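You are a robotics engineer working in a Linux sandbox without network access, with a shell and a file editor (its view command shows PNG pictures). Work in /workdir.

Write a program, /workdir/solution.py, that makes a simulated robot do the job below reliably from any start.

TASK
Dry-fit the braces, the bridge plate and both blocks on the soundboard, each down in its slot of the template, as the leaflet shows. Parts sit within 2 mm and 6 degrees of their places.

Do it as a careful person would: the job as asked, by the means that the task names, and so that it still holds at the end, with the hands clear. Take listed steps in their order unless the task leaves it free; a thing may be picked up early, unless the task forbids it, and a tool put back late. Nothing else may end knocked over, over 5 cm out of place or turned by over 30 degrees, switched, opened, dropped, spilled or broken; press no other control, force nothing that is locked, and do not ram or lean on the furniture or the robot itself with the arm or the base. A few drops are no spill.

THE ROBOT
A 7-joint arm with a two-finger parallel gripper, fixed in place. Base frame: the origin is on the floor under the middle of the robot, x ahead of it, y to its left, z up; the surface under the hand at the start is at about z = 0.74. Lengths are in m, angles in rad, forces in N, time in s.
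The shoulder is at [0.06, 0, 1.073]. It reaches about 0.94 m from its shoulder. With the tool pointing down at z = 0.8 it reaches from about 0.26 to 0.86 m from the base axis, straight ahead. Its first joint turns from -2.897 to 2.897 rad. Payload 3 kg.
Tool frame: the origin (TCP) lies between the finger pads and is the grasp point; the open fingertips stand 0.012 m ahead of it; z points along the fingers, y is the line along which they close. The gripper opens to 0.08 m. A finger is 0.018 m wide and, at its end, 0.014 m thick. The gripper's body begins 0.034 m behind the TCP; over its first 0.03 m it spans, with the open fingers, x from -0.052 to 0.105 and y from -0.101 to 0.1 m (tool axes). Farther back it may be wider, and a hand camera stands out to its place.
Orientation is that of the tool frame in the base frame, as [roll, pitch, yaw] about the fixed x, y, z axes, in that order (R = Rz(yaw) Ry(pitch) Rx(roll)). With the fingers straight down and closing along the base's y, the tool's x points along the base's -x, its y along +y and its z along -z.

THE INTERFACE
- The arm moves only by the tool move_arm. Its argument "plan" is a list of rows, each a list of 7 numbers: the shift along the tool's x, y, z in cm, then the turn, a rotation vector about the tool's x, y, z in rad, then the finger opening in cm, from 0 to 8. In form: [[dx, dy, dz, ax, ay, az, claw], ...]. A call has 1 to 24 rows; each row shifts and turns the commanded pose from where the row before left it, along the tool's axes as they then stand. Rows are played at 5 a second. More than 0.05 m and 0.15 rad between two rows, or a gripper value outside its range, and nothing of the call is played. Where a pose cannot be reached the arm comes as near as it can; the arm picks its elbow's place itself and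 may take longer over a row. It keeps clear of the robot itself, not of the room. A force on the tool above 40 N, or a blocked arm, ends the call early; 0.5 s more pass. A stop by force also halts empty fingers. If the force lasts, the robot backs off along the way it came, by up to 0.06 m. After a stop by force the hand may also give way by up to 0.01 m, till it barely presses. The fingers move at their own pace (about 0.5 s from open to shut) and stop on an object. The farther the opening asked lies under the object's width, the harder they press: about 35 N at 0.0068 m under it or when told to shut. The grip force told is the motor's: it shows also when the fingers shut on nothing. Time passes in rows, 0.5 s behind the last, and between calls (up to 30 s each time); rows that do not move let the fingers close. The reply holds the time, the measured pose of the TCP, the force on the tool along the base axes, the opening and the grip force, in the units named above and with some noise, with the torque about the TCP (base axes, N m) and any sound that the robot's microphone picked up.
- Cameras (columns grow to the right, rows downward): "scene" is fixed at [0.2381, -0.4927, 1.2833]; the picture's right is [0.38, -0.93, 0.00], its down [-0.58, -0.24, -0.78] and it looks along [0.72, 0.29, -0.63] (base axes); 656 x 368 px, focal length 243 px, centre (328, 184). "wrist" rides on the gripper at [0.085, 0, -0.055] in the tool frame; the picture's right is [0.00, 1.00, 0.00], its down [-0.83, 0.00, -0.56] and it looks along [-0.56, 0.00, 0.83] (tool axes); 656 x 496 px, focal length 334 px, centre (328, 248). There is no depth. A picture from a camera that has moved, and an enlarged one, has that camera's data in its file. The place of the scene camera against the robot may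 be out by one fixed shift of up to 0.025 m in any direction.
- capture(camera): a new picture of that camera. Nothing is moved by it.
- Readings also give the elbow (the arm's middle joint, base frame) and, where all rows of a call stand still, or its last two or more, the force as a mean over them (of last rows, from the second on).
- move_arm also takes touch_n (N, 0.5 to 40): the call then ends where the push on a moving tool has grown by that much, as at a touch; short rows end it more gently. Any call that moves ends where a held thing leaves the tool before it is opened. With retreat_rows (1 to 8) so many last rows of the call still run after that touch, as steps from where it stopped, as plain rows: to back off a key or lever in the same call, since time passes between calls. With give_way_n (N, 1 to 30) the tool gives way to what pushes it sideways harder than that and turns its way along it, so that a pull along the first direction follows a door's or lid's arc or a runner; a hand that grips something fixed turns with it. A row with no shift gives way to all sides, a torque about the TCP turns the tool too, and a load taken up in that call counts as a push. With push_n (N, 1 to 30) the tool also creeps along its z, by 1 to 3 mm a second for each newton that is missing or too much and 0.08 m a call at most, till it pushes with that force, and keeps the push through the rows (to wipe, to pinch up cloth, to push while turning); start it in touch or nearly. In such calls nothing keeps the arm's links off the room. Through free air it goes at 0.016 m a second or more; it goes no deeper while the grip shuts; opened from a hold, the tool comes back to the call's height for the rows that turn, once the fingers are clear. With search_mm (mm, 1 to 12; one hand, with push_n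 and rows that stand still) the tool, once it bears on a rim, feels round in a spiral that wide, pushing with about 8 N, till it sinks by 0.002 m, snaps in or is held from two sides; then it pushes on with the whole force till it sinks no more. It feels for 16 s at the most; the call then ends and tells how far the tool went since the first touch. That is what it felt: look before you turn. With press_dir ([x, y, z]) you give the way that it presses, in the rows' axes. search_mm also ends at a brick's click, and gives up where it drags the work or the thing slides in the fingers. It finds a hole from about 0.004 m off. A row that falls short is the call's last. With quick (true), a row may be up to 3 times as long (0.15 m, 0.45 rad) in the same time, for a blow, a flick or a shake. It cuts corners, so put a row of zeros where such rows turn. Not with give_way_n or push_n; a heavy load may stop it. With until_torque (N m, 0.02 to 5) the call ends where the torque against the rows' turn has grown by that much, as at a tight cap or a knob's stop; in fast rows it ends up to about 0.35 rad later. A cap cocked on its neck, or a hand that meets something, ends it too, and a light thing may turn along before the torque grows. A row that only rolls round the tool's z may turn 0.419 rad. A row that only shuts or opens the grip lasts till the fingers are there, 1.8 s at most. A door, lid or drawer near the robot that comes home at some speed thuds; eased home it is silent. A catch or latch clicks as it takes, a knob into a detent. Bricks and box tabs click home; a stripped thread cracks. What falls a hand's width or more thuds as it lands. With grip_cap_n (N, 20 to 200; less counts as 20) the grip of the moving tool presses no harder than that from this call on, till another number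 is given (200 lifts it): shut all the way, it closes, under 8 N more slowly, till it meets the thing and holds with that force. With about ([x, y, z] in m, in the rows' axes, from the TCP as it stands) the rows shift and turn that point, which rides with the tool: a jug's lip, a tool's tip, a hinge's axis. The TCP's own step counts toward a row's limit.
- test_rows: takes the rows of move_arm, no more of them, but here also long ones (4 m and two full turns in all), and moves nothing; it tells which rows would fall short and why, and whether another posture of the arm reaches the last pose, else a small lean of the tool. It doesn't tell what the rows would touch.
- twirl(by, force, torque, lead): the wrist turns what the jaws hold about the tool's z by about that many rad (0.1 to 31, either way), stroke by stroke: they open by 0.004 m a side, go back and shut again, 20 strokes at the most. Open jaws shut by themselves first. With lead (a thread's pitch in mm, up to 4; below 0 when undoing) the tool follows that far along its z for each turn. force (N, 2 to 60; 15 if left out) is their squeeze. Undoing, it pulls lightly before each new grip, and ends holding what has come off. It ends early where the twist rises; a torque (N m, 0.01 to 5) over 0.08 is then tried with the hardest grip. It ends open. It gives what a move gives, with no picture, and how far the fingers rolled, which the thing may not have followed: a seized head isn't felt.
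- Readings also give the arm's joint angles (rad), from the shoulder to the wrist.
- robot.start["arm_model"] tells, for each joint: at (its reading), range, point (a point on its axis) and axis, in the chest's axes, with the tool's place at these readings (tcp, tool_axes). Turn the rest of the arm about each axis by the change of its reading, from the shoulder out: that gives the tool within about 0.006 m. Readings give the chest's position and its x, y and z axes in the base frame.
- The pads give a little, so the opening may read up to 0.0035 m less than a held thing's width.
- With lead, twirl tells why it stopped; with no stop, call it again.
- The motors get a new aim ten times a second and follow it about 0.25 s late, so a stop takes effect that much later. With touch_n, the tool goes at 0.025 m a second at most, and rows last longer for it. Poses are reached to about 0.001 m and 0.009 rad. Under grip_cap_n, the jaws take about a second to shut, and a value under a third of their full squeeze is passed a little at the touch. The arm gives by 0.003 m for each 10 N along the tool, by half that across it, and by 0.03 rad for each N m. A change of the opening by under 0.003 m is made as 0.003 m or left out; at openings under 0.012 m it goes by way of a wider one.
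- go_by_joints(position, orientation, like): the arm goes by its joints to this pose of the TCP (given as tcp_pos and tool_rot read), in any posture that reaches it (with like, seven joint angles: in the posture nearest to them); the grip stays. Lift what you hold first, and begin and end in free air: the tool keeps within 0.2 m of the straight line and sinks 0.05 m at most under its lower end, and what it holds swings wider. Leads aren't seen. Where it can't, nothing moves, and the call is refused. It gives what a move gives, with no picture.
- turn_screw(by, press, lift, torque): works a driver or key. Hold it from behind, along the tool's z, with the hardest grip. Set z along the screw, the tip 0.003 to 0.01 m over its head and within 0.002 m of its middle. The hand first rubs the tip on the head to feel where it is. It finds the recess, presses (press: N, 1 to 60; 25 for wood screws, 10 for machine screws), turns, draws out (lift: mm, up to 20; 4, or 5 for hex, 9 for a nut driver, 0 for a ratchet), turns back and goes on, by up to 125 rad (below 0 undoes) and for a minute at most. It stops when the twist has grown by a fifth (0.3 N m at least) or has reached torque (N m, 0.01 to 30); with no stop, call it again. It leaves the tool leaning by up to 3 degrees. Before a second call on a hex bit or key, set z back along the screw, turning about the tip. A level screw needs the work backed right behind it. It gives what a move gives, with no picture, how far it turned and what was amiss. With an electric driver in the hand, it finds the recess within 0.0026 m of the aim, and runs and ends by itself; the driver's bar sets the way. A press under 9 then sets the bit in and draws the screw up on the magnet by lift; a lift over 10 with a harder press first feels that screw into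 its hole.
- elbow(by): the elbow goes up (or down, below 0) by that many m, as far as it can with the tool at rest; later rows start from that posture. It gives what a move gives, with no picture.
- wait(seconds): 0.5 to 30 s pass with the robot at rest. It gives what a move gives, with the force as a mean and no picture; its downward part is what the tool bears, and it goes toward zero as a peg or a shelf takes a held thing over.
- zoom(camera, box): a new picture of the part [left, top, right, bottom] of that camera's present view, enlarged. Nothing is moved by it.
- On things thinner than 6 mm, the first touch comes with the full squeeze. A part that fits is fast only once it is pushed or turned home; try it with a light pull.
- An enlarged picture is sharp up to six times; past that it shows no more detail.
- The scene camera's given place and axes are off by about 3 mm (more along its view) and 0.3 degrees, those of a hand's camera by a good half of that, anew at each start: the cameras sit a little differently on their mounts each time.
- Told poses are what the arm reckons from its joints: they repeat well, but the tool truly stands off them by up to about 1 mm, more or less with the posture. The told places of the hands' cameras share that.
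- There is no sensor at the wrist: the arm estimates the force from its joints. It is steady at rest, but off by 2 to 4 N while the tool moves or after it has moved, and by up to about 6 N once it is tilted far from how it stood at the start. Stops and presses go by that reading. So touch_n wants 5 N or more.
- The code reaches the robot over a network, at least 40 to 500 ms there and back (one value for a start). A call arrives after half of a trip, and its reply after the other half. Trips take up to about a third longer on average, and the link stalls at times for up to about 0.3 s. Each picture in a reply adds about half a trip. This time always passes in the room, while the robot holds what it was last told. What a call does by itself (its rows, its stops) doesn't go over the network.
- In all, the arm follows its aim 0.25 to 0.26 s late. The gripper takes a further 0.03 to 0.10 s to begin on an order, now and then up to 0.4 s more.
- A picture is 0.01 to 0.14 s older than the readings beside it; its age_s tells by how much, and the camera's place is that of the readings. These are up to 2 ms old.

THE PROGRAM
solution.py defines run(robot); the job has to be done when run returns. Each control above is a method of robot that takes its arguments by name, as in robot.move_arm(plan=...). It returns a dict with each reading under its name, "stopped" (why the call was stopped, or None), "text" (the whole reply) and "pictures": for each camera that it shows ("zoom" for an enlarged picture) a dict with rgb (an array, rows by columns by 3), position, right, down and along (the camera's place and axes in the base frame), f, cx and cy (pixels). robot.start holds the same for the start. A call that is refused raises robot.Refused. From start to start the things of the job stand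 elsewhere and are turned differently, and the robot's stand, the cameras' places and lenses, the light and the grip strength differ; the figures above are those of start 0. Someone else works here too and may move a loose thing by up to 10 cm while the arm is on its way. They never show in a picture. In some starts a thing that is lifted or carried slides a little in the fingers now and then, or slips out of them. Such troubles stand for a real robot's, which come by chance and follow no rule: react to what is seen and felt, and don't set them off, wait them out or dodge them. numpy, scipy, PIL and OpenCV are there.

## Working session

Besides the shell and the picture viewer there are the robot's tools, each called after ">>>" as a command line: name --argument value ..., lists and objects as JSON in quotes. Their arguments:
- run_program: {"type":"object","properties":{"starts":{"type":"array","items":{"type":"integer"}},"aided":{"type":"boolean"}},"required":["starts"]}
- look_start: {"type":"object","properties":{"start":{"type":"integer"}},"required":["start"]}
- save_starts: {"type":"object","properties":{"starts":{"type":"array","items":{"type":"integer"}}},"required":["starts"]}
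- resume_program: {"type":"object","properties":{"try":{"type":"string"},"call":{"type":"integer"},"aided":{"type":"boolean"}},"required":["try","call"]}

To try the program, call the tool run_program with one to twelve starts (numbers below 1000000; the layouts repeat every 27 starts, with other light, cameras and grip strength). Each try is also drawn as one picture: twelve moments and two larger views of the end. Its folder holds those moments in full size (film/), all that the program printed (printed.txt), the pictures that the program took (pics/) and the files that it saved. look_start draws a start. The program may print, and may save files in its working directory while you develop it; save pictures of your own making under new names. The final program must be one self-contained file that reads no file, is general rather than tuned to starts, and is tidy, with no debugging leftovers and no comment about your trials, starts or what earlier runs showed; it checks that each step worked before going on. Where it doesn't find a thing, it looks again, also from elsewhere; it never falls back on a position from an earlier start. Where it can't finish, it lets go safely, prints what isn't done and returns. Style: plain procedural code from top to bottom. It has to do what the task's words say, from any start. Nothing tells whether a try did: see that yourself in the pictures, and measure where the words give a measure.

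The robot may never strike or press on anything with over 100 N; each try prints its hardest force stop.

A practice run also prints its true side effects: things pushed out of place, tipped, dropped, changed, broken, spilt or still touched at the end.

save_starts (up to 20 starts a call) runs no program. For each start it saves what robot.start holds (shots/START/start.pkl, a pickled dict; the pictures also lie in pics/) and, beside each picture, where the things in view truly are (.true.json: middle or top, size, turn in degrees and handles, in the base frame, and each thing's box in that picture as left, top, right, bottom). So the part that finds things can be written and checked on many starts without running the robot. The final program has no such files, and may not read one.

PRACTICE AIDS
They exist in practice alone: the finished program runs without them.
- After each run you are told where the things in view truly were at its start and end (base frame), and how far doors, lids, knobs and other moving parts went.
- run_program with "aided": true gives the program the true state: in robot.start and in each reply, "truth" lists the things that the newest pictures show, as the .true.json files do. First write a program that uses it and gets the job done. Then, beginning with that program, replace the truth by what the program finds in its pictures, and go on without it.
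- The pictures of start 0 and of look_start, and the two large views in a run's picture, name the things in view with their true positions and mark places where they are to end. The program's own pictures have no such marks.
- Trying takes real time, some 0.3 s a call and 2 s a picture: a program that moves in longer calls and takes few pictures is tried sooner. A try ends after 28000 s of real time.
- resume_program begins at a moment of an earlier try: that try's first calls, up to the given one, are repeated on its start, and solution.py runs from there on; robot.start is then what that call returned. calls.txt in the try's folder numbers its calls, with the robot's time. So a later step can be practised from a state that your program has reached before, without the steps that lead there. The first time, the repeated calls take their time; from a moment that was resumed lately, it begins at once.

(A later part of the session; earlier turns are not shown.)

```bash
cd /workdir; cat src/e_move.py src/g_plan.py
```

```text
# ---------------------------------------------------------------- room for the hand

def box(pose, span):
    """A box as its middle's pose and its half sizes."""
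    span = np.array(span) * MM
    return pose @ frame(span.mean(1)), (span[:, 1] - span[:, 0]) / 2


def part_box(kind, pose):
    length, width, height = SIZES[kind]
    return box(pose, [(-length / 2, length / 2), (-width / 2, width / 2), (0, height)])


def hand_boxes(opening):
    half = opening / MM / 2
    fingers = [[(-x, x), sorted((side * (half + inner), side * (half + outer))), heights]
               for x, inner, outer, heights in FINGER_SPANS for side in (-1, 1)]
    return [box(np.eye(4), span) for span in fingers + HAND_SPANS]


def fixed_boxes(job):
    leaflet = job.board @ frame((LEAFLET_FOOT, 0, -BOARD), (0, LEAFLET_LEAN, 0))
    bench = [(-900, 500), (-1200, 700), (-90, -BOARD / MM)]
    boxes = [box(job.board, span) for span in [bench, BOARD_SPAN] + FURNITURE] + [box(leaflet, LEAFLET_SPAN)]
    return boxes if job.riser is None else boxes + [box(job.riser, RISER_SPAN)]


def obstacles(job, but):
    """The boxes of the bench, the other fixed things, and all parts but one."""
    return fixed_boxes(job) + [part_box(p.kind, p.pose) for p in job.parts if p is not but]


def gaps(tools, riders, boxes):
    """The gap between each of some boxes and those that ride on the tool, for each tool pose."""
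    mine = (np.array(tools)[:, None] @ np.array([b[0] for b in riders]))[:, :, None]
    relative = inverse(np.array([b[0] for b in boxes])) @ mine
    turn, shift = relative[..., :3, :3], relative[..., :3, 3]
    own, other = np.array([b[1] for b in riders])[:, None], np.array([b[1] for b in boxes])
    base, columns = np.eye(3), np.moveaxis(turn, -1, 0)
    widest = np.full(shift.shape[:-1], -np.inf)
    for axis in [*base, *columns, *(np.cross(b, c) for b in base for c in columns)]:
        axis = np.broadcast_to(axis, shift.shape)
        norm = np.linalg.norm(axis, axis=-1)
        room = (abs((axis * shift).sum(-1)) - (abs(axis) * other).sum(-1)
                - (abs(np.einsum("...i,...ij->...j", axis, turn)) * own).sum(-1))
        widest = np.maximum(widest, np.where(norm > 0.05, room / np.maximum(norm, 0.05), -np.inf))
    return widest.min(1)


def in_reach(job, stance):
    """Whether the arm gets there with its elbow up, its wrist bent and its last joint within range."""
    x, y, z = apply(inverse(tool_pose(stance)), job.shoulder)
    aside, back = np.hypot(x, y) - WRIST_ASIDE, -z - WRIST_BACK
    span = np.hypot(aside, back)
    if not 0.25 < span < ARM_REACH:
        return False
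    bend = np.arctan2(aside, back) - np.arccos((FOREARM ** 2 + span ** 2 - UPPER_ARM ** 2) / (2 * FOREARM * span))
    facing = stance[3] - np.arctan2(stance[1], stance[0] - job.shoulder[0])
    twist = facing + wrap(np.arctan2(y, x) - facing)
    return bend > LEAST_BEND and TWIST_RANGE[0] < twist < TWIST_RANGE[1]


# ---------------------------------------------------------------- moving

def note(job, reply):
    job.tool = frame(reply["tcp_pos"], Rotation.from_euler("xyz", reply["tool_rot"]).as_rotvec())
    job.opening, job.joints, job.time = reply["opening"], reply["joint angles"], reply["t"]


def take_stand(job):
    """Count further moves from where the hand is now."""
    job.aim, job.stance = job.tool, stance_of(job.tool)


def between(start, waypoints, step, turn_step):
    """Stances along straight lines through the waypoints."""
    stances = []
    for goal in waypoints:
        count = max(1, np.linalg.norm(goal[:3] - start[:3]) / step, np.linalg.norm(goal[3:] - start[3:]) / turn_step)
        stances.extend(np.linspace(start, goal, int(np.ceil(count - 1e-6)) + 1)[1:])
        start = goal
    return stances


def lag(job, pose):
    """The shift and the turn by which the hand misses a pose; None if it hasn't got there at all."""
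    miss = inverse(pose) @ job.tool
    shift, turn = miss[:3, 3], Rotation.from_matrix(miss[:3, :3]).as_rotvec()
    return np.array([shift, turn]) if np.linalg.norm(shift) < 6 * MM and np.linalg.norm(turn) < 0.05 else None


def move(job, waypoints, step=35 * MM, **options):
    """Move through the waypoints. Tells whether the hand got to the end without a stop."""
    stances = between(job.stance, waypoints, step, 0.13)
    for first in range(0, len(stances), 24):
        poses = [job.aim] + [tool_pose(s) for s in stances[first:first + 24]]
        shifts = [inverse(a) @ b for a, b in zip(poses, poses[1:])]
        rows = [[*map(float, s[:3, 3] * 100), *map(float, Rotation.from_matrix(s[:3, :3]).as_rotvec()), job.claw * 100]
                for s in shifts]
        reply = job.robot.move_arm(plan=rows, **options)
        note(job, reply)
        if not reply["stopped"] and lag(job, poses[-1]) is None:
            note(job, job.robot.wait(seconds=1))
        if reply["stopped"] or lag(job, poses[-1]) is None:
            take_stand(job)
            return False
        # The rows are relative, so the aim is kept from drifting away from the readings.
        job.aim, job.stance = poses[-1] @ frame(*0.2 * lag(job, poses[-1])), stances[first:first + 24][-1]
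    return True


def raised(stance, by):
    return stance + (0, 0, by, 0, 0)


def set_claw(job, opening):
    job.claw = float(opening)
    move(job, [job.stance])


def highest(job, stance, level):
    """The stance raised as near to a level as the arm reaches."""
    lifted = (raised(stance, by) for by in np.linspace(level - stance[2], 0, 10))
    return next((s for s in lifted if in_reach(job, s)), stance)


def clearance(job, stances):
    """How near the hand and what it holds come to anything in these stances."""
    riders = hand_boxes(max(job.opening, job.claw))
    if job.held:
        riders.append(part_box(job.held.kind, job.grip))
    return gaps([tool_pose(s) for s in stances], riders, obstacles(job, job.held)).min()


def find_way(job, goal):
    """Waypoints up, across and down to a stance, as low as is clear for the hand and what it holds, or None.

    Where the straight way won't do, the hand makes its turn nearer to the robot.
    """
    best, most_room = None, min(0, clearance(job, [raised(job.stance, 0.1)]) - 2 * MM)
    for rise, (radius, leaning) in product((0, 15, 30, 50, 80, 120, 170), [(None, 1), *product((0.68, 0.58), (0, 1))]):
        level = max(job.stance[2], goal[2]) + rise * MM
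        way = [highest(job, end, level) for end in (job.stance, goal)]
        if radius:
            middle = (job.stance + goal)[:2]
            way[1:1] = [np.r_[middle * radius / np.linalg.norm(middle), level, end[3], leaning * end[4]] for end in way]
        stances = between(way[0], way[1:], 20 * MM, 0.1)
        if all(in_reach(job, s) for s in stances[2:]) and (room := clearance(job, stances)) > most_room + MM:
            best, most_room = way + [goal], room
        if most_room > 10 * MM:
            break
    return best


def travel(job, goal):
    way = find_way(job, goal)
    return way is not None and move(job, way)


def straighten_arm(job):
    """The elbow wanders sideways from move to move: bring it back up before a joint comes to its end."""
    if abs(job.joints[2]) < 0.8 and abs(job.joints[4]) < 1.6 and job.joints[5] > 0.1:
        return
    if not travel(job, HOME):
        move(job, [raised(job.stance, HOME[2] - job.stance[2]), HOME])
    if np.linalg.norm(job.tool[:3, 3] - HOME[:3]) < 0.07:
        try:
            note(job, job.robot.go_by_joints(position=HOME[:3].tolist(), orientation=[np.pi, 0, np.pi], like=HOME_POSTURE))
        except job.robot.Refused:
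            return
        take_stand(job)


def view_stance(point, distance, yaw, tilt):
    """The stance from which the camera looks at a point, along a heading and tilted up from straight down."""
    stance = np.r_[0, 0, 0, yaw, tilt - CAMERA_TILT]
    along = np.array([np.sin(tilt) * np.cos(yaw), np.sin(tilt) * np.sin(yaw), -np.cos(tilt)])
    stance[:3] = point - distance * along - apply(tool_pose(stance), CAMERA_AT)
    return stance_of(tool_pose(stance))


def look_at(job, point, distance, yaw, tilt):
    """A picture of a point, taken from as near to the wanted view as the arm reaches."""
    job.claw = 0.08
    straighten_arm(job)
    for turn, extra in product((0, 0.5, -0.5, 1, -1, 2, -2), (0, 0.2, 0.4, 0.6)):
        stance = view_stance(point, distance, yaw + turn, tilt + extra)
        way = in_reach(job, stance) and clearance(job, [stance]) > 12 * MM and find_way(job, stance)
        if way:
            move(job, way)
            break
    return snap(job)


# ---------------------------------------------------------------- choosing grasps

def grasp(part, hold, squeezed, width, opening, fits, cost):
    """A way to grip a part. hold is the tool's pose in the frame of the part, which has the pose squeezed once
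    it is gripped; fits tells whether it can go into its slot like that."""
    return SimpleNamespace(part=part, hold=hold, squeezed=squeezed, stance=stance_of(squeezed @ hold), goal=None,
                           width=width * MM, opening=opening * MM, fits=fits, cost=cost)


def tip_heights(part, on_rest, tight, lean, skew, endways):
    """How far over a part's underside the lowest point of the fingertips may be, in mm."""
    height, steep = SIZES[part.kind][2], abs(lean) < 0.2
    if part.kind == "bridge plate":
        return [tips for tips in [-0.3] * int(steep) + [-3, -6] * on_rest if not skew or tips + 18 * abs(np.sin(lean)) < 1.5]
    if "block" in part.kind:
        return [height - 28] if abs(skew) < 0.5 else []
    if endways:
        return [] if skew else [1.5]
    if part.stray or LYING in part.kind or not steep:
        return [2]
    return [4.8] + [height - 7] * (tight and height > 12)


def grasps(part, on_rest, spare):
    """The ways to grip a part with so many mm to spare between the fingers. A skew grip turns it as it closes."""
    length, width, _ = SIZES[part.kind]
    block, plate, ready = "block" in part.kind, part.kind == "bridge plate", not part.stray and LYING not in part.kind
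    most = 42 if plate else 19 if block else length / 2 - 0.7 * min(45, 0.255 * length)
    offsets = np.linspace(-most, most, 5 if block else 2 * int(min(most / 3, 12)) + 1)
    places = [(s, yaw, width) for s in offsets for yaw in (0, 180)] + [(0, yaw, length) for yaw in (90, -90) if length < 70]
    skews = np.array((0, -12, 12, -24, 24) if plate else (0, -20, 20, -40, 40) if length < 70 else (0,)) * DEG
    for (s, yaw, held), lean, skew in product(places, LEANS, skews):
        endways = held != width
        # On its rest the plate has to turn about a point near its middle, or it would tip off.
        pivot = 0.3 * s if on_rest else s
        squeezed = part.pose @ frame((pivot * MM, 0, 0), (0, 0, skew)) @ frame((-pivot * MM, 0, 0))
        opening = held / np.cos(skew) + (19 + 2 * abs(s - pivot)) * abs(np.tan(skew)) + spare
        for tips in tip_heights(part, on_rest, spare < 8, lean, skew, endways):
            hold = tool_pose(np.r_[s * MM, 0, (tips + 9 * abs(np.sin(lean))) * MM, yaw * DEG, lean]) @ frame((0, 0, -TIP))
            fits = ready and abs(lean) < 0.2 and (block or not endways) and not (plate and (skew or tips < -1))
            cost = abs(lean) / 0.15 + abs(skew) / 0.08 + abs(s) / (0.25 * length) + 2 * endways + min(tips, 0) / 6
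            yield grasp(part, hold, squeezed, held, opening, fits, cost + 8 - spare)


def righting_grasps(part, spare):
    """The ways to grip a toppled block at a slant near one end, so that the hand can turn it upright."""
    length, width, height = SIZES[part.kind]
    for pose, way, lean in product((part.pose, part.pose @ frame((0, 0, height * MM), (0, np.pi, 0))), (1, -1), (45, 40)):
        hold = tool_pose(np.r_[0, way * (width / 2 - 16.5) * MM, (height - 10) * MM, way * 90 * DEG, lean * DEG])
        if (pose @ hold)[2, 2] < -0.5:
            yield grasp(part, hold, pose, length, length + 2 * spare, False, (45 - lean) / 5 + 8 - spare)


def hand_gaps(job, stances, opening, part):
    """How near the hand comes to the fixed things and to each other part, in each stance."""
    tools, riders = [tool_pose(s) for s in stances], hand_boxes(opening)
    bench, board, *others = fixed_boxes(job)
    tips, rest = riders[:2], riders[2:]
    fixed = gaps(tools, rest, [bench, board] + others).min(1)
    beside_board = body(part)[:, 2].min() < job.board[2, 3] - 5 * MM
    fixed = np.minimum(fixed, gaps(tools, tips, others + [board] * bool(beside_board)).min(1))
    near = [p for p in job.parts if p is not part and np.linalg.norm(p.pose[:2, 3] - part.pose[:2, 3]) < 0.35]
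    return fixed, gaps(tools, riders, [part_box(p.kind, p.pose) for p in near] + [bench])[:, :-1], near


def squeeze_cost(gap):
    return np.where(gap > 1.5 * MM, np.maximum(0, 7 * MM - gap) / MM, np.inf)


def pick_options(job, part):
    """All grasps of a part that the arm reaches, with their costs and the parts that are in their way."""
    on_rest = job.riser is None and bool(part.pose[2, 3] - job.board[2, 3] + BOARD > RISER - 2 * MM) and not part.stray
    found = []
    for spare in (8, 4.5):
        options = righting_grasps(part, spare) if part.pose[2, 2] < 0.3 else grasps(part, on_rest, spare)
        options = [o for o in options
                   if o.opening <= 0.08 and in_reach(job, o.stance) and in_reach(job, raised(o.stance, HOVER))]
        for opening in {o.opening for o in options}:
            group = [o for o in options if o.opening == opening]
            fixed, loose, near = hand_gaps(job, [o.stance for o in group], opening, part)
            for option, to_fixed, to_loose in zip(group, fixed, loose):
                option.blockers = [p for p, gap in zip(near, to_loose) if gap <= 1.5 * MM]
                option.cost += squeeze_cost(min([to_fixed, *to_loose[to_loose > 1.5 * MM]]))
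                option.cost += 4 * sum(np.allclose(option.stance, s, 0, 0.012) for s in job.failed)
        found += [o for o in options if np.isfinite(o.cost)]
        if any(o.cost < 4 and not o.blockers for o in found):
            break
    return sorted(found, key=lambda o: o.cost)


def slot_goals(job, slot):
    """The poses that a slot's part may end in."""
    pose = job.board @ slot_pose(slot)
    one_way = slot[0] == "bridge plate" or "cross" in slot[0]
    return [pose] if one_way else [pose, pose @ frame(turn=(0, 0, np.pi))]


def plan_fitting(job, options, slot):
    """Give each grasp the goal to which it can take its part straight away, if any, and add the cost of that."""
    extra = np.full(len(options), np.inf)
    for goal in slot_goals(job, slot):
        stances = [stance_of(goal @ option.hold) for option in options]
        usable = [i for i, stance in enumerate(stances) if options[i].fits and in_reach(job, stance)
                  and apply(inverse(options[i].hold), corners(slot[0]))[:, 0].max() < IN_VIEW]
        for width in {options[i].width for i in usable}:
            group = [i for i in usable if options[i].width == width][:80]
            ghost = Part(slot[0], goal)
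            fixed, loose, _ = hand_gaps(job, [stances[i] for i in group], width + 6 * MM, ghost)
            for i, gap in zip(group, np.column_stack([fixed, loose]).min(1)):
                cost = squeeze_cost(gap + MM) + abs(stances[i][3] - options[i].stance[3]) / 3
                if cost < extra[i]:
                    extra[i], options[i].goal = cost, goal
    for option, cost in zip(options, extra):
        option.cost += cost if option.goal is not None else 30 if slot[0] == "bridge plate" else 12


def on_free_bench(job, points):
    """Whether points lie over the stretch of the bench where parts may be set down."""
    low, high = np.array(PARKING).T * MM
    places = apply(inverse(job.board), points)[..., :2]
    return np.all((places > low) & (places < high))


def parking_places(job, part, hold, opening):
    """Free places on the bench for a part that is held like this, the best first."""
    places, shape, others = [], corners(part.kind), obstacles(job, part)[1:]
    low, high = np.array(PARKING).T * MM
    for x, y, turn in product(np.arange(low[0], high[0], 0.03), np.arange(low[1], high[1], 0.04), range(0, 360, 45)):
        pose = job.board @ frame((x, y, -BOARD), (0, 0, turn * DEG))
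        stance = stance_of(pose @ hold)
        if (0.5 < np.hypot(*pose[:2, 3]) < 0.79 and on_free_bench(job, apply(pose, shape))
                and in_reach(job, stance) and in_reach(job, raised(stance, HOVER))):
            places.append(pose)
    if not places:
        return []
    room = gaps(places, [part_box(part.kind, np.eye(4))], others).min(1)
    hand = gaps([p @ hold for p in places], hand_boxes(opening), others).min(1)
    away = np.array([np.linalg.norm(p[:2, 3] - part.pose[:2, 3]) for p in places])
    turned = np.array([abs(stance_of(p @ hold)[3] - stance_of(part.pose @ hold)[3]) for p in places])
    score = np.minimum(room, 0.04 + SIZES[part.kind][2] * MM) - 0.03 * away - 0.004 * turned
    return [places[i] for i in np.argsort(-score) if room[i] > 15 * MM and hand[i] > 10 * MM][:12]
```

```bash
cd /workdir; cat src/h_hand.py
```

```text
# ---------------------------------------------------------------- picking and placing

def holding(job):
    return -4 * MM < job.opening - job.width < 3 * MM


def touch_down(job, stance, past):
    """Go down to a stance and a little past it, till something is touched, and ease off."""
    move(job, [raised(stance, -past)], MM, touch_n=8)
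    move(job, [raised(stance, job.tool[2, 3] - stance[2] + MM)])


def pick(job, option):
    """Go down from above a part, grip it and lift it."""
    part, stance = option.part, option.stance
    job.claw, job.width = float(option.opening), option.width
    if move(job, [raised(stance, 20 * MM)], 10 * MM, touch_n=8):
        move(job, [stance], 2 * MM, touch_n=8)
    if job.tool[2, 3] < stance[2] + 3 * MM:
        set_claw(job, 0)
        if not option.fits and option.width / 2 < job.opening < option.opening - 4 * MM:
            job.width = job.opening
        if holding(job):
            job.held, job.grip = part, inverse(job.tool) @ option.squeezed
            if part.kind == "bridge plate" and job.riser is None and not part.stray:
                job.riser = part.pose
            return move(job, [raised(stance, 25 * MM)], 8 * MM) and holding(job)
    return False


def let_go(job):
    """Open the fingers a little and rise straight up."""
    if job.held:
        job.held.pose = job.tool @ job.grip
    job.held = None
    set_claw(job, min(0.08, max(job.width, job.opening) + 6 * MM))
    move(job, [raised(job.stance, 45 * MM)], 10 * MM)


def locate_held(job, pic):
    """Measure how the part lies in the fingers. Tells whether it still lies as it was gripped."""
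    kind, expected = job.held.kind, job.tool @ job.grip
    hidden = cover(pic, [body(p) for p in job.parts if p is not job.held], 1)
    pose, share, agree = fit_part(pic, kind, expected, hidden, IN_HAND, [4 * MM, 2 * MM, MM, MM])
    debug("held", inverse(expected) @ pose, share, agree, end_signs(pic, kind, pose, hidden))
    job.grip = inverse(job.tool) @ pose
    ends = "block" in kind or end_signs(pic, kind, pose, hidden).min() >= 0
    return agree > 0.7 and ends and np.linalg.norm(pose[:3, 3] - expected[:3, 3]) < 3 * MM


def seen_board(job, pic):
    """The board's pose as this picture shows it."""
    bodies = [apply(job.tool @ job.grip, corners(p.kind)) if p is job.held else body(p) for p in job.parts]
    hidden = cover(pic, bodies, 1)
    board, count = fit_template(pic, job.board, hidden, [MM] * 3 + [0.002] * 3, [2.5 * MM, 1.5 * MM, MM])
    debug("board", inverse(job.board) @ board, count)
    return board


def feel_in(job, stance):
    """Press lightly and feel round till the held part has dropped into its slot."""
    for enough in (0.2 * MM, 1.6 * MM):
        if job.tool[2, 3] - stance[2] > enough and job.opening > 3 * MM:
            reply = job.robot.move_arm(plan=[[0] * 7] * 3, push_n=12, search_mm=3)
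            if not reply["stopped"]:
                # The arm is still sprung against the slot; a stop at a touch takes that off.
                reply = job.robot.move_arm(plan=[[0, 0, 0.1, 0, 0, 0, 0]] * 8, touch_n=2)
            note(job, reply)
            take_stand(job)
            debug("feel", (job.tool[:3, 3] - stance[:3]).round(4) / MM)


def insert(job, option):
    """Bring the held part over its slot, aim it by sight, lower it into the slot and let go.

    The plate is no thicker than the template: the fingertips stop on that, and the plate drops the rest.
    """
    part, in_board = option.part, inverse(job.board) @ option.goal
    plate = part.kind == "bridge plate"
    for allowed in (5.5 * MM if plate else 2.5 * MM, 6.5 * MM):
        if not (travel(job, raised(stance_of(option.goal @ inverse(job.grip)), 19 * MM)) and holding(job)):
            return False
        pic = snap(job)
        if not locate_held(job, pic):
            return False
        goal = seen_board(job, pic) @ in_board
        stance = stance_of(goal @ inverse(job.grip))
        move(job, [raised(stance, 16 * MM)], 1.5 * MM)
        touch_down(job, stance, 2 * MM)
        debug("down", inverse(goal) @ job.tool @ job.grip)
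        if not plate:
            feel_in(job, stance)
        if job.tool[2, 3] - stance[2] < allowed and holding(job):
            let_go(job)
            part.pose = option.goal
            return True
    return False


def park(job):
    """Set the held part down on a free place of the bench."""
    part, hold = job.held, inverse(job.grip)
    for place in parking_places(job, part, hold, job.width + 8 * MM):
        stance = stance_of(place @ hold)
        way = find_way(job, raised(stance, 15 * MM))
        if way:
            if not (holding(job) and move(job, way) and holding(job)):
                return False
            touch_down(job, stance, 10 * MM)
            held = holding(job)
            let_go(job)
            part.pose, part.stray = place, False
            return held
    return False


def give_up_hold(job):
    """Free the hand after a failed step: whatever it still holds is first lowered till it rests."""
    if job.held and job.opening > 3 * MM and not park(job) and job.held and job.opening > 3 * MM:
        touch_down(job, job.stance, job.stance[2] - job.board[2, 3] + BOARD)
    let_go(job)


def sits_in_slot(job, pic, part):
    """Whether a picture shows a part down in its slot; None if it shows too little of it."""
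    goal = seen_board(job, pic) @ inverse(job.board) @ part.pose
    hidden = cover(pic, [body(p) for p in job.parts if p is not part], 1)
    pose, share, agree = fit_part(pic, part.kind, goal, hidden, RESTING, [6 * MM, 4 * MM, 2 * MM, MM], 2.5 * MM)
    off = np.linalg.norm(apply(pose, corners(part.kind)) - apply(goal, corners(part.kind)), axis=1).max()
    debug("seated", part, inverse(goal) @ pose, off / MM, share, agree)
    return None if share < 0.3 else bool(agree > 0.6 and off < 2 * MM)


def side_view(job, part, tilt=40, turn=0):
    """A picture of a part from across its length."""
    length, _, height = np.array(SIZES[part.kind]) * MM
    across = wrap(2 * heading(part.pose) + 100 * DEG) / 2 + 40 * DEG
    return look_at(job, apply(part.pose, (0, 0, height / 2)), 0.15 + 0.25 * length + height, across + turn, tilt * DEG)


def settle(job, part, slot):
    """If a part lies at its slot, see whether it is down in it. The plate is pressed home if it isn't."""
    pose, kind = part.pose, part.kind
    for goal in slot_goals(job, slot) * (kind in (slot[0], family(slot[0]))):
        apart = min(np.abs(apply(pose @ frame(turn=(0, 0, turn)), corners(kind)) - apply(goal, corners(kind))).max()
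                    for turn in (0, np.pi)[:1 + (kind != "bridge plate")])
        if apart < 6 * MM:
            part.kind, part.pose = slot[0], goal
            if kind == "bridge plate":
                stance = fingertip_stance(apply(goal, (0, 0, TEMPLATE)), heading(goal) + 90 * DEG, 0)
                if press(job, part, stance, []):
                    feel_in(job, stance)
                    move(job, [raised(job.stance, 45 * MM)], 10 * MM)
            if sits_in_slot(job, side_view(job, part), part):
                part.slot, part.stray = slot, False
                return True
            part.kind, part.pose = kind, pose
            break
    return False


# ---------------------------------------------------------------- shifting what can't be gripped

def fingertip_stance(point, yaw, lean):
    """The stance in which the lowest edge of the shut fingertips lies on a point."""
    return stance_of(tool_pose(np.r_[point, yaw, lean]) @ frame((-np.sign(lean) * 9 * MM, 0, -TIP)))


def press(job, part, stance, shifts):
    """Set the shut fingertips on a part, if the hand has room there and for some shifts from there."""
    stances = [stance] + [stance + np.r_[shift, 0, 0] for shift in shifts]
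    fixed, loose, _ = hand_gaps(job, stances, 0, part)
    if min(fixed.min(), loose.min(initial=1)) < 2 * MM or not all(in_reach(job, s) for s in stances):
        return False
    job.claw = 0
    return travel(job, raised(stance, 15 * MM)) and not move(job, [raised(stance, -10 * MM)], MM, touch_n=6)


def stroke(job, part, stance, shifts):
    """Press the shut fingertips on a part and draw them along. Tells whether that was done."""
    if not press(job, part, stance, shifts):
        return False
    pressed = raised(stance, job.tool[2, 3] - stance[2] - MM)
    move(job, [pressed] + [pressed + np.r_[shift, 0, 0] for shift in shifts], 4 * MM, touch_n=25)
    move(job, [raised(job.stance, 45 * MM)], 10 * MM)
    return True


def roll_up(job, part):
    """Try to stand a lying brace up: press on it near its underside and roll it over that edge."""
    _, width, height = np.array(SIZES[part.kind]) * MM
    moved = frame(part.pose[:3, 1] * 20 * MM) @ part.pose
    if gaps([moved], [part_box(part.kind, np.eye(4))], obstacles(job, part)[1:]).min() < 5 * MM:
        return False
    point, shifts = apply(part.pose, (0, width / 2 - 0.4 * height, height)), height * ROLL_PATH @ part.pose[:3, :3].T
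    return any(stroke(job, part, fingertip_stance(point, heading(part.pose) + way * 90 * DEG, way * 10 * DEG), shifts)
               for way in (1, -1))


def drag_clear(job, part):
    """Draw a part to where the hand can grip it: lengthwise if that will do, since a brace tips over sideways."""
    length, _, height = np.array(SIZES[part.kind]) * MM
    own, others = [part_box(part.kind, np.eye(4))], obstacles(job, part)[1:]
    allowed = np.minimum(gaps([part.pose], own, others)[0] - 0.5 * MM, 3 * MM)
    distances = np.array([25, 50, 100, 150]) * MM
    for distance, way in [*product(distances, (0, 180)), *product(distances, (90, -90, 45, -45, 135, -135))]:
        shift = apply(frame(turn=(0, 0, heading(part.pose) + way * DEG)), (distance, 0, 0))
        path = [frame(share * shift) @ part.pose for share in np.linspace(0.1, 1, 10)]
        if not (on_free_bench(job, path[-1][:3, 3]) and np.all(gaps(path, own, others) > allowed)):
            continue
        if any(o.blockers in ([], [part]) for o in pick_options(job, Part(part.kind, path[-1]))):
            for lean, x, yaw in product((0, 15, -15), (0, 0.2, -0.2), range(0, 360, 45)):
                stance = fingertip_stance(apply(part.pose, (x * length, 0, height)), yaw * DEG, lean * DEG)
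                if stroke(job, part, stance, [shift / 2, shift]):
                    return
```

```bash
cd /workdir; cat src/i_job.py src/f_cal.py
```

```text
# ---------------------------------------------------------------- the job

def candidates(job, kind):
    """The loose parts that are, or may be, of a kind."""
    return [p for p in job.parts if p.slot is None and p.kind in (kind, family(kind))]


def missing(job):
    """The kinds of which fewer parts are known than the template takes."""
    found, wanted = [family(p.kind) for p in job.parts], [family(slot[0]) for slot in SLOTS]
    return [kind for kind in dict.fromkeys(wanted) if found.count(kind) < wanted.count(kind)]


def survey_view(job, view):
    x, y, distance, yaw, tilt = view
    point = apply(job.board, (x * MM, y * MM, -BOARD))
    return look_at(job, point, distance * MM, heading(job.board) + yaw * DEG, tilt * DEG)


def survey(job, kinds):
    """Look over the bench, from one place after another, till every part of these kinds is known."""
    for view in SURVEY:
        if set(kinds) & set(missing(job)):
            update_parts(job, survey_view(job, view))


def read_notch(job, part):
    """Look at a cross brace from the side to tell which of the two it is and where its notch lies."""
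    for tilt, turn in ((35, 0), (48, 0), (40, np.pi)):
        pic = side_view(job, part, tilt, turn)
        update_parts(job, pic)
        for other in candidates(job, "cross brace"):
            sight = apply(inverse(other.pose), pic.camera[:3, 3])
            found = notch_side(pic, other) if other.seen is pic and abs(sight[1]) > 0.4 * sight[2] else None
            if found:
                other.kind, other.pose = found[0], other.pose @ frame(turn=(0, 0, np.pi * (found[1] < 0)))
        if part.kind != "cross brace" or part not in job.parts:
            return


def first_grasp(job, options, waiting):
    """The best of these grasps or, if parts are in its way, the first grasp that clears them away."""
    tried = []
    for option in sorted(options, key=lambda o: o.cost + 14 * len(o.blockers)):
        if not option.blockers:
            return option
        if len(waiting) < 2 and option.blockers not in tried and not any(p.slot or p in waiting for p in option.blockers):
            tried.append(option.blockers)
            clearing = [first_grasp(job, pick_options(job, p), waiting + [option.part]) for p in option.blockers]
            if all(clearing):
                return min(clearing, key=lambda o: o.cost)
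    return None


def find_stray(job, kind, spot):
    """Look for a part that may lie anywhere and any way round: first about a spot, then all over."""
    close, best = max(0.17, SIZES[kind][0] * MM), (None, 0.3)
    for view in [None] + BOARD_VIEWS[:1] + SURVEY:
        pic = survey_view(job, view) if view else look_at(job, spot, 0.28, np.arctan2(spot[1], spot[0]), 0)
        known = list(job.parts)
        update_parts(job, pic)
        # What seems to be the part is looked at again, from straight above.
        job.parts = [p for p in job.parts if p in known or p.kind != kind]
        for middle, *_ in stray_patches(job, pic, kind, spot)[:3]:
            found = fit_stray(job, look_at(job, middle, close, np.arctan2(middle[1], middle[0]), 0), kind, middle)
            best = max(best, found, key=lambda f: f[1])
            if best[1] > 0.6:
                return best[0]
        if view and best[0]:
            break
    return best[0]


def recover(job, kind, spot, slot):
    """Find a part that isn't where it should be, and see to it that it stands on the bench again or in the slot."""
    for attempt in range(8):
        part = find_stray(job, kind, spot) if job.time < TIME_LIMIT else None
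        if part is None:
            debug("not found")
            return
        debug("found", part.kind, inverse(job.board) @ part.pose, part.stray)
        job.parts.append(part)
        if (not part.stray and LYING not in part.kind) or settle(job, part, slot):
            return
        if LYING in part.kind and "block" in part.kind:
            part.kind, part.pose = kind, part.pose @ lying_frame(part.kind)
        if part.stray or LYING not in part.kind or not roll_up(job, part):
            option = first_grasp(job, pick_options(job, part), []) if attempt % 3 < 2 else None
            if option is None:
                drag_clear(job, part)
            else:
                job.claw = float(option.opening)
                if not (travel(job, raised(option.stance, HOVER)) and pick(job, option) and park(job)):
                    job.failed.append(option.stance)
                    give_up_hold(job)
        spot = part.pose[:3, 3]
        job.parts.remove(part)


def next_move(job, slot, parts, facing=None):
    """The grasp to make next: one that takes a part to the slot, or else one that makes this possible."""
    options = [option for part in parts for option in pick_options(job, part)]
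    plan_fitting(job, options, slot)
    for option in options:
        option.cost += 5 * (facing is not None and abs(option.stance[3] - facing) > 1)
    return first_grasp(job, options, [])


def approach(job, slot, option):
    """Go above the part that is to be gripped, check it by sight and settle the grasp. None if it isn't there."""
    for _ in range(4):
        part, above = option.part, raised(option.stance, HOVER)
        job.claw = float(option.opening)
        if not travel(job, above):
            return option, False
        pic = snap(job)
        update_parts(job, pic)
        if part.seen is not pic:
            debug("not confirmed")
            return option, False
        better = next_move(job, slot, [part] if part.kind == slot[0] else candidates(job, slot[0]), above[3])
        if better is None:
            return option, False
        option, change = better, raised(better.stance, HOVER) - above
        if option.part is part and np.linalg.norm(change[3:]) < 0.45:
            return option, np.linalg.norm(change[:3]) < 15 * MM or travel(job, above + change)
        debug("replanned")
    return option, False


def loose_parts(job, slot):
    """The loose parts that belong in a slot; they are looked for if none is known."""
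    kind = slot[0]
    if not candidates(job, kind):
        survey(job, [family(kind)])
    if not candidates(job, kind):
        recover(job, family(kind), job.board[:3, 3], slot)
    for part in candidates(job, kind):
        if part.kind == "cross brace" and part in job.parts:
            read_notch(job, part)
    return [p for p in candidates(job, kind) if p.kind == kind]


def look_again(job, part, slot):
    """Forget where a part was taken to be, and find it anew."""
    job.parts = [p for p in job.parts if p is not part]
    if family(part.kind) in missing(job):
        recover(job, family(part.kind), part.pose[:3, 3], slot)


def attempt_slot(job, slot):
    """Make one move toward filling a slot: fit its part, or clear the way for that."""
    parts = loose_parts(job, slot)
    option = next_move(job, slot, parts)
    if option is None:
        debug("no plan")
        for part in parts[:1]:
            drag_clear(job, part)
            look_again(job, part, slot)
        if not parts:
            job.parts = [p for p in job.parts if p.slot or family(p.kind) != family(slot[0])]
        return
    debug("plan", option.part.kind, option.hold, option.cost, option.goal is not None)
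    straighten_arm(job)
    option, ready = approach(job, slot, option)
    part = option.part
    if ready and pick(job, option) and (park(job) if option.goal is None else insert(job, option)):
        if option.goal is None:
            return
        if sits_in_slot(job, side_view(job, part), part):
            part.slot = slot
            return
    elif ready:
        debug("TROUBLE", job.opening / MM)
        give_up_hold(job)
    job.failed.append(option.stance)
    look_again(job, part, slot)


def filled(job, slot):
    return any(p.slot is slot for p in job.parts)


def fill(job, slot):
    """Put the right part into a slot. Tells whether it sits there."""
    debug("slot", slot)
    for _ in range(ATTEMPTS):
        if filled(job, slot) or job.time > TIME_LIMIT:
            break
        try:
            attempt_slot(job, slot)
        except (job.robot.Refused, ValueError, cv2.error) as error:
            print(f"A move with the {slot[0]} was broken off: {error}")
            take_stand(job)
            give_up_hold(job)
    return filled(job, slot)


def inspect(job):
    """Look over the whole template, and closely at each part in doubt. Tells whether all sit in their slots."""
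    debug("slot", ("end",))
    pics, all_sit = [survey_view(job, view) for view in BOARD_VIEWS], True
    for part in [p for p in job.parts if p.slot]:
        sits = [sits_in_slot(job, pic, part) for pic in pics]
        for tilt, turn in ((40, 0), (20, np.pi)):
            if not any(sits):
                sits.append(sits_in_slot(job, side_view(job, part, tilt, turn), part))
        if False in sits and not any(sits):
            slot, part.slot, all_sit = part.slot, None, False
            look_again(job, part, slot)
    return all_sit


def run(robot):
    job = new_job(robot)
    if not (find_board(job) and calibrate(job)):
        move(job, [raised(job.stance, 50 * MM)])
        print("Nothing is fitted: the template was not found.")
        return
    survey(job, missing(job))
    for _ in range(3):
        if not all(fill(job, slot) for slot in SLOTS) or inspect(job):
            break
    travel(job, HOME)
    left = [slot[0] for slot in SLOTS if not filled(job, slot)]
    print("Not fitted: " + ", ".join(left) if left else "All parts sit in their slots.")


# ---------------------------------------------------------------- getting ready

def find_board(job):
    """Find the template: in the first picture, or else from high above other places."""
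    pic = develop(job, job.robot.start["pictures"]["wrist"])
    for y in (0, -0.25, 0.25, None):
        board, score = match_soundboard(pic, np.array([0.6, 0, 0.74 + BOARD]), 0.35, np.arange(60) * 6 * DEG, 6 * MM)
        board, score = match_soundboard(pic, board[:3, 3], 0.02, heading(board) + np.arange(-5, 6) * DEG, 2 * MM)
        board, count = fit_template(pic, board, ~pic.free, [5 * MM] * 3 + [0.005, 0.005, 0.02], [3 * MM, 2 * MM, MM, MM])
        if score > 0.6 and count > 300:
            job.board = frame(board[:3, 3], (0, 0, heading(board)))
            return True
        if y is not None:
            move(job, [view_stance(np.array([0.6, y, 0.74]), 0.4, 0, 0.4)])
            pic = snap(job)
    return False


def calibrate(job):
    """Feel the template's height, then find the camera's mounting error and the light's colour."""
    spot = np.r_[apply(job.board, (0, 35 * MM, TEMPLATE + TIP)), heading(job.board), 0]
    straighten_arm(job)
    job.claw = 0
    if not (travel(job, raised(spot, 30 * MM)) and move(job, [raised(spot, 10 * MM)], 5 * MM, touch_n=6)):
        return False
    if move(job, [raised(spot, -12 * MM)], MM, touch_n=5):
        return False
    note(job, job.robot.wait(seconds=0.5))
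    job.board[2, 3] = job.tool[2, 3] - TIP - TEMPLATE
    move(job, [raised(job.stance, 40 * MM)])

    views, bench = [], []
    around = np.array([(x, y, -BOARD) for x in np.arange(-0.35, 0.15, 0.01) for y in np.arange(-0.5, 0.5, 0.01)
                       if x < -0.19 or abs(y) > 0.28])
    for yaw in (90, 0, -90):
        pic = look_at(job, job.board[:3, 3], 0.2, heading(job.board) + yaw * DEG, CAMERA_TILT)
        board, count = fit_template(pic, job.board, ~pic.free, [5 * MM] * 3 + [0.01] * 3, [4 * MM, 3 * MM, 2 * MM, MM, MM])
        if count > 300:
            views.append((pic.told, inverse(pic.camera) @ board))
        pixels = project(pic, apply(job.board, around))
        bench.extend(sample(pic.rgb, pixels)[sample(pic.free, pixels) > 0.99])
    if len(views) < 2:
        return False
    marks = np.array([(x, y, 0) for x in (-0.06, 0.06) for y in (-0.06, 0.06)])

    def misfit(x):
        places = apply(job.board @ frame((*x[6:8], 0), (0, 0, x[8])), marks)
        errors = [apply(told @ frame(x[:3], x[3:6]) @ seen, marks) - places for told, seen in views]
        return np.r_[np.ravel(errors) / (0.5 * MM), x[:3] / (3 * MM), x[3:6] / 0.004]

    x = least_squares(misfit, np.zeros(9)).x
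    job.mount, job.board = frame(x[:3], x[3:6]), job.board @ frame((*x[6:8], 0), (0, 0, x[8]))
    job.white = np.float32(1 / np.median(bench / (np.mean(bench, 1, keepdims=True) + 1e-3), 0))
    return True


def new_job(robot):
    job = SimpleNamespace(robot=robot, mount=np.eye(4), white=np.ones(3, np.float32), parts=[], held=None, grip=None,
                          board=None, riser=None, claw=0.08, width=0, failed=[])
    note(job, robot.start)
    take_stand(job)
    job.shoulder = np.add(robot.start["chest position"], robot.start["arm_model"]["point"][1])
    return job
```

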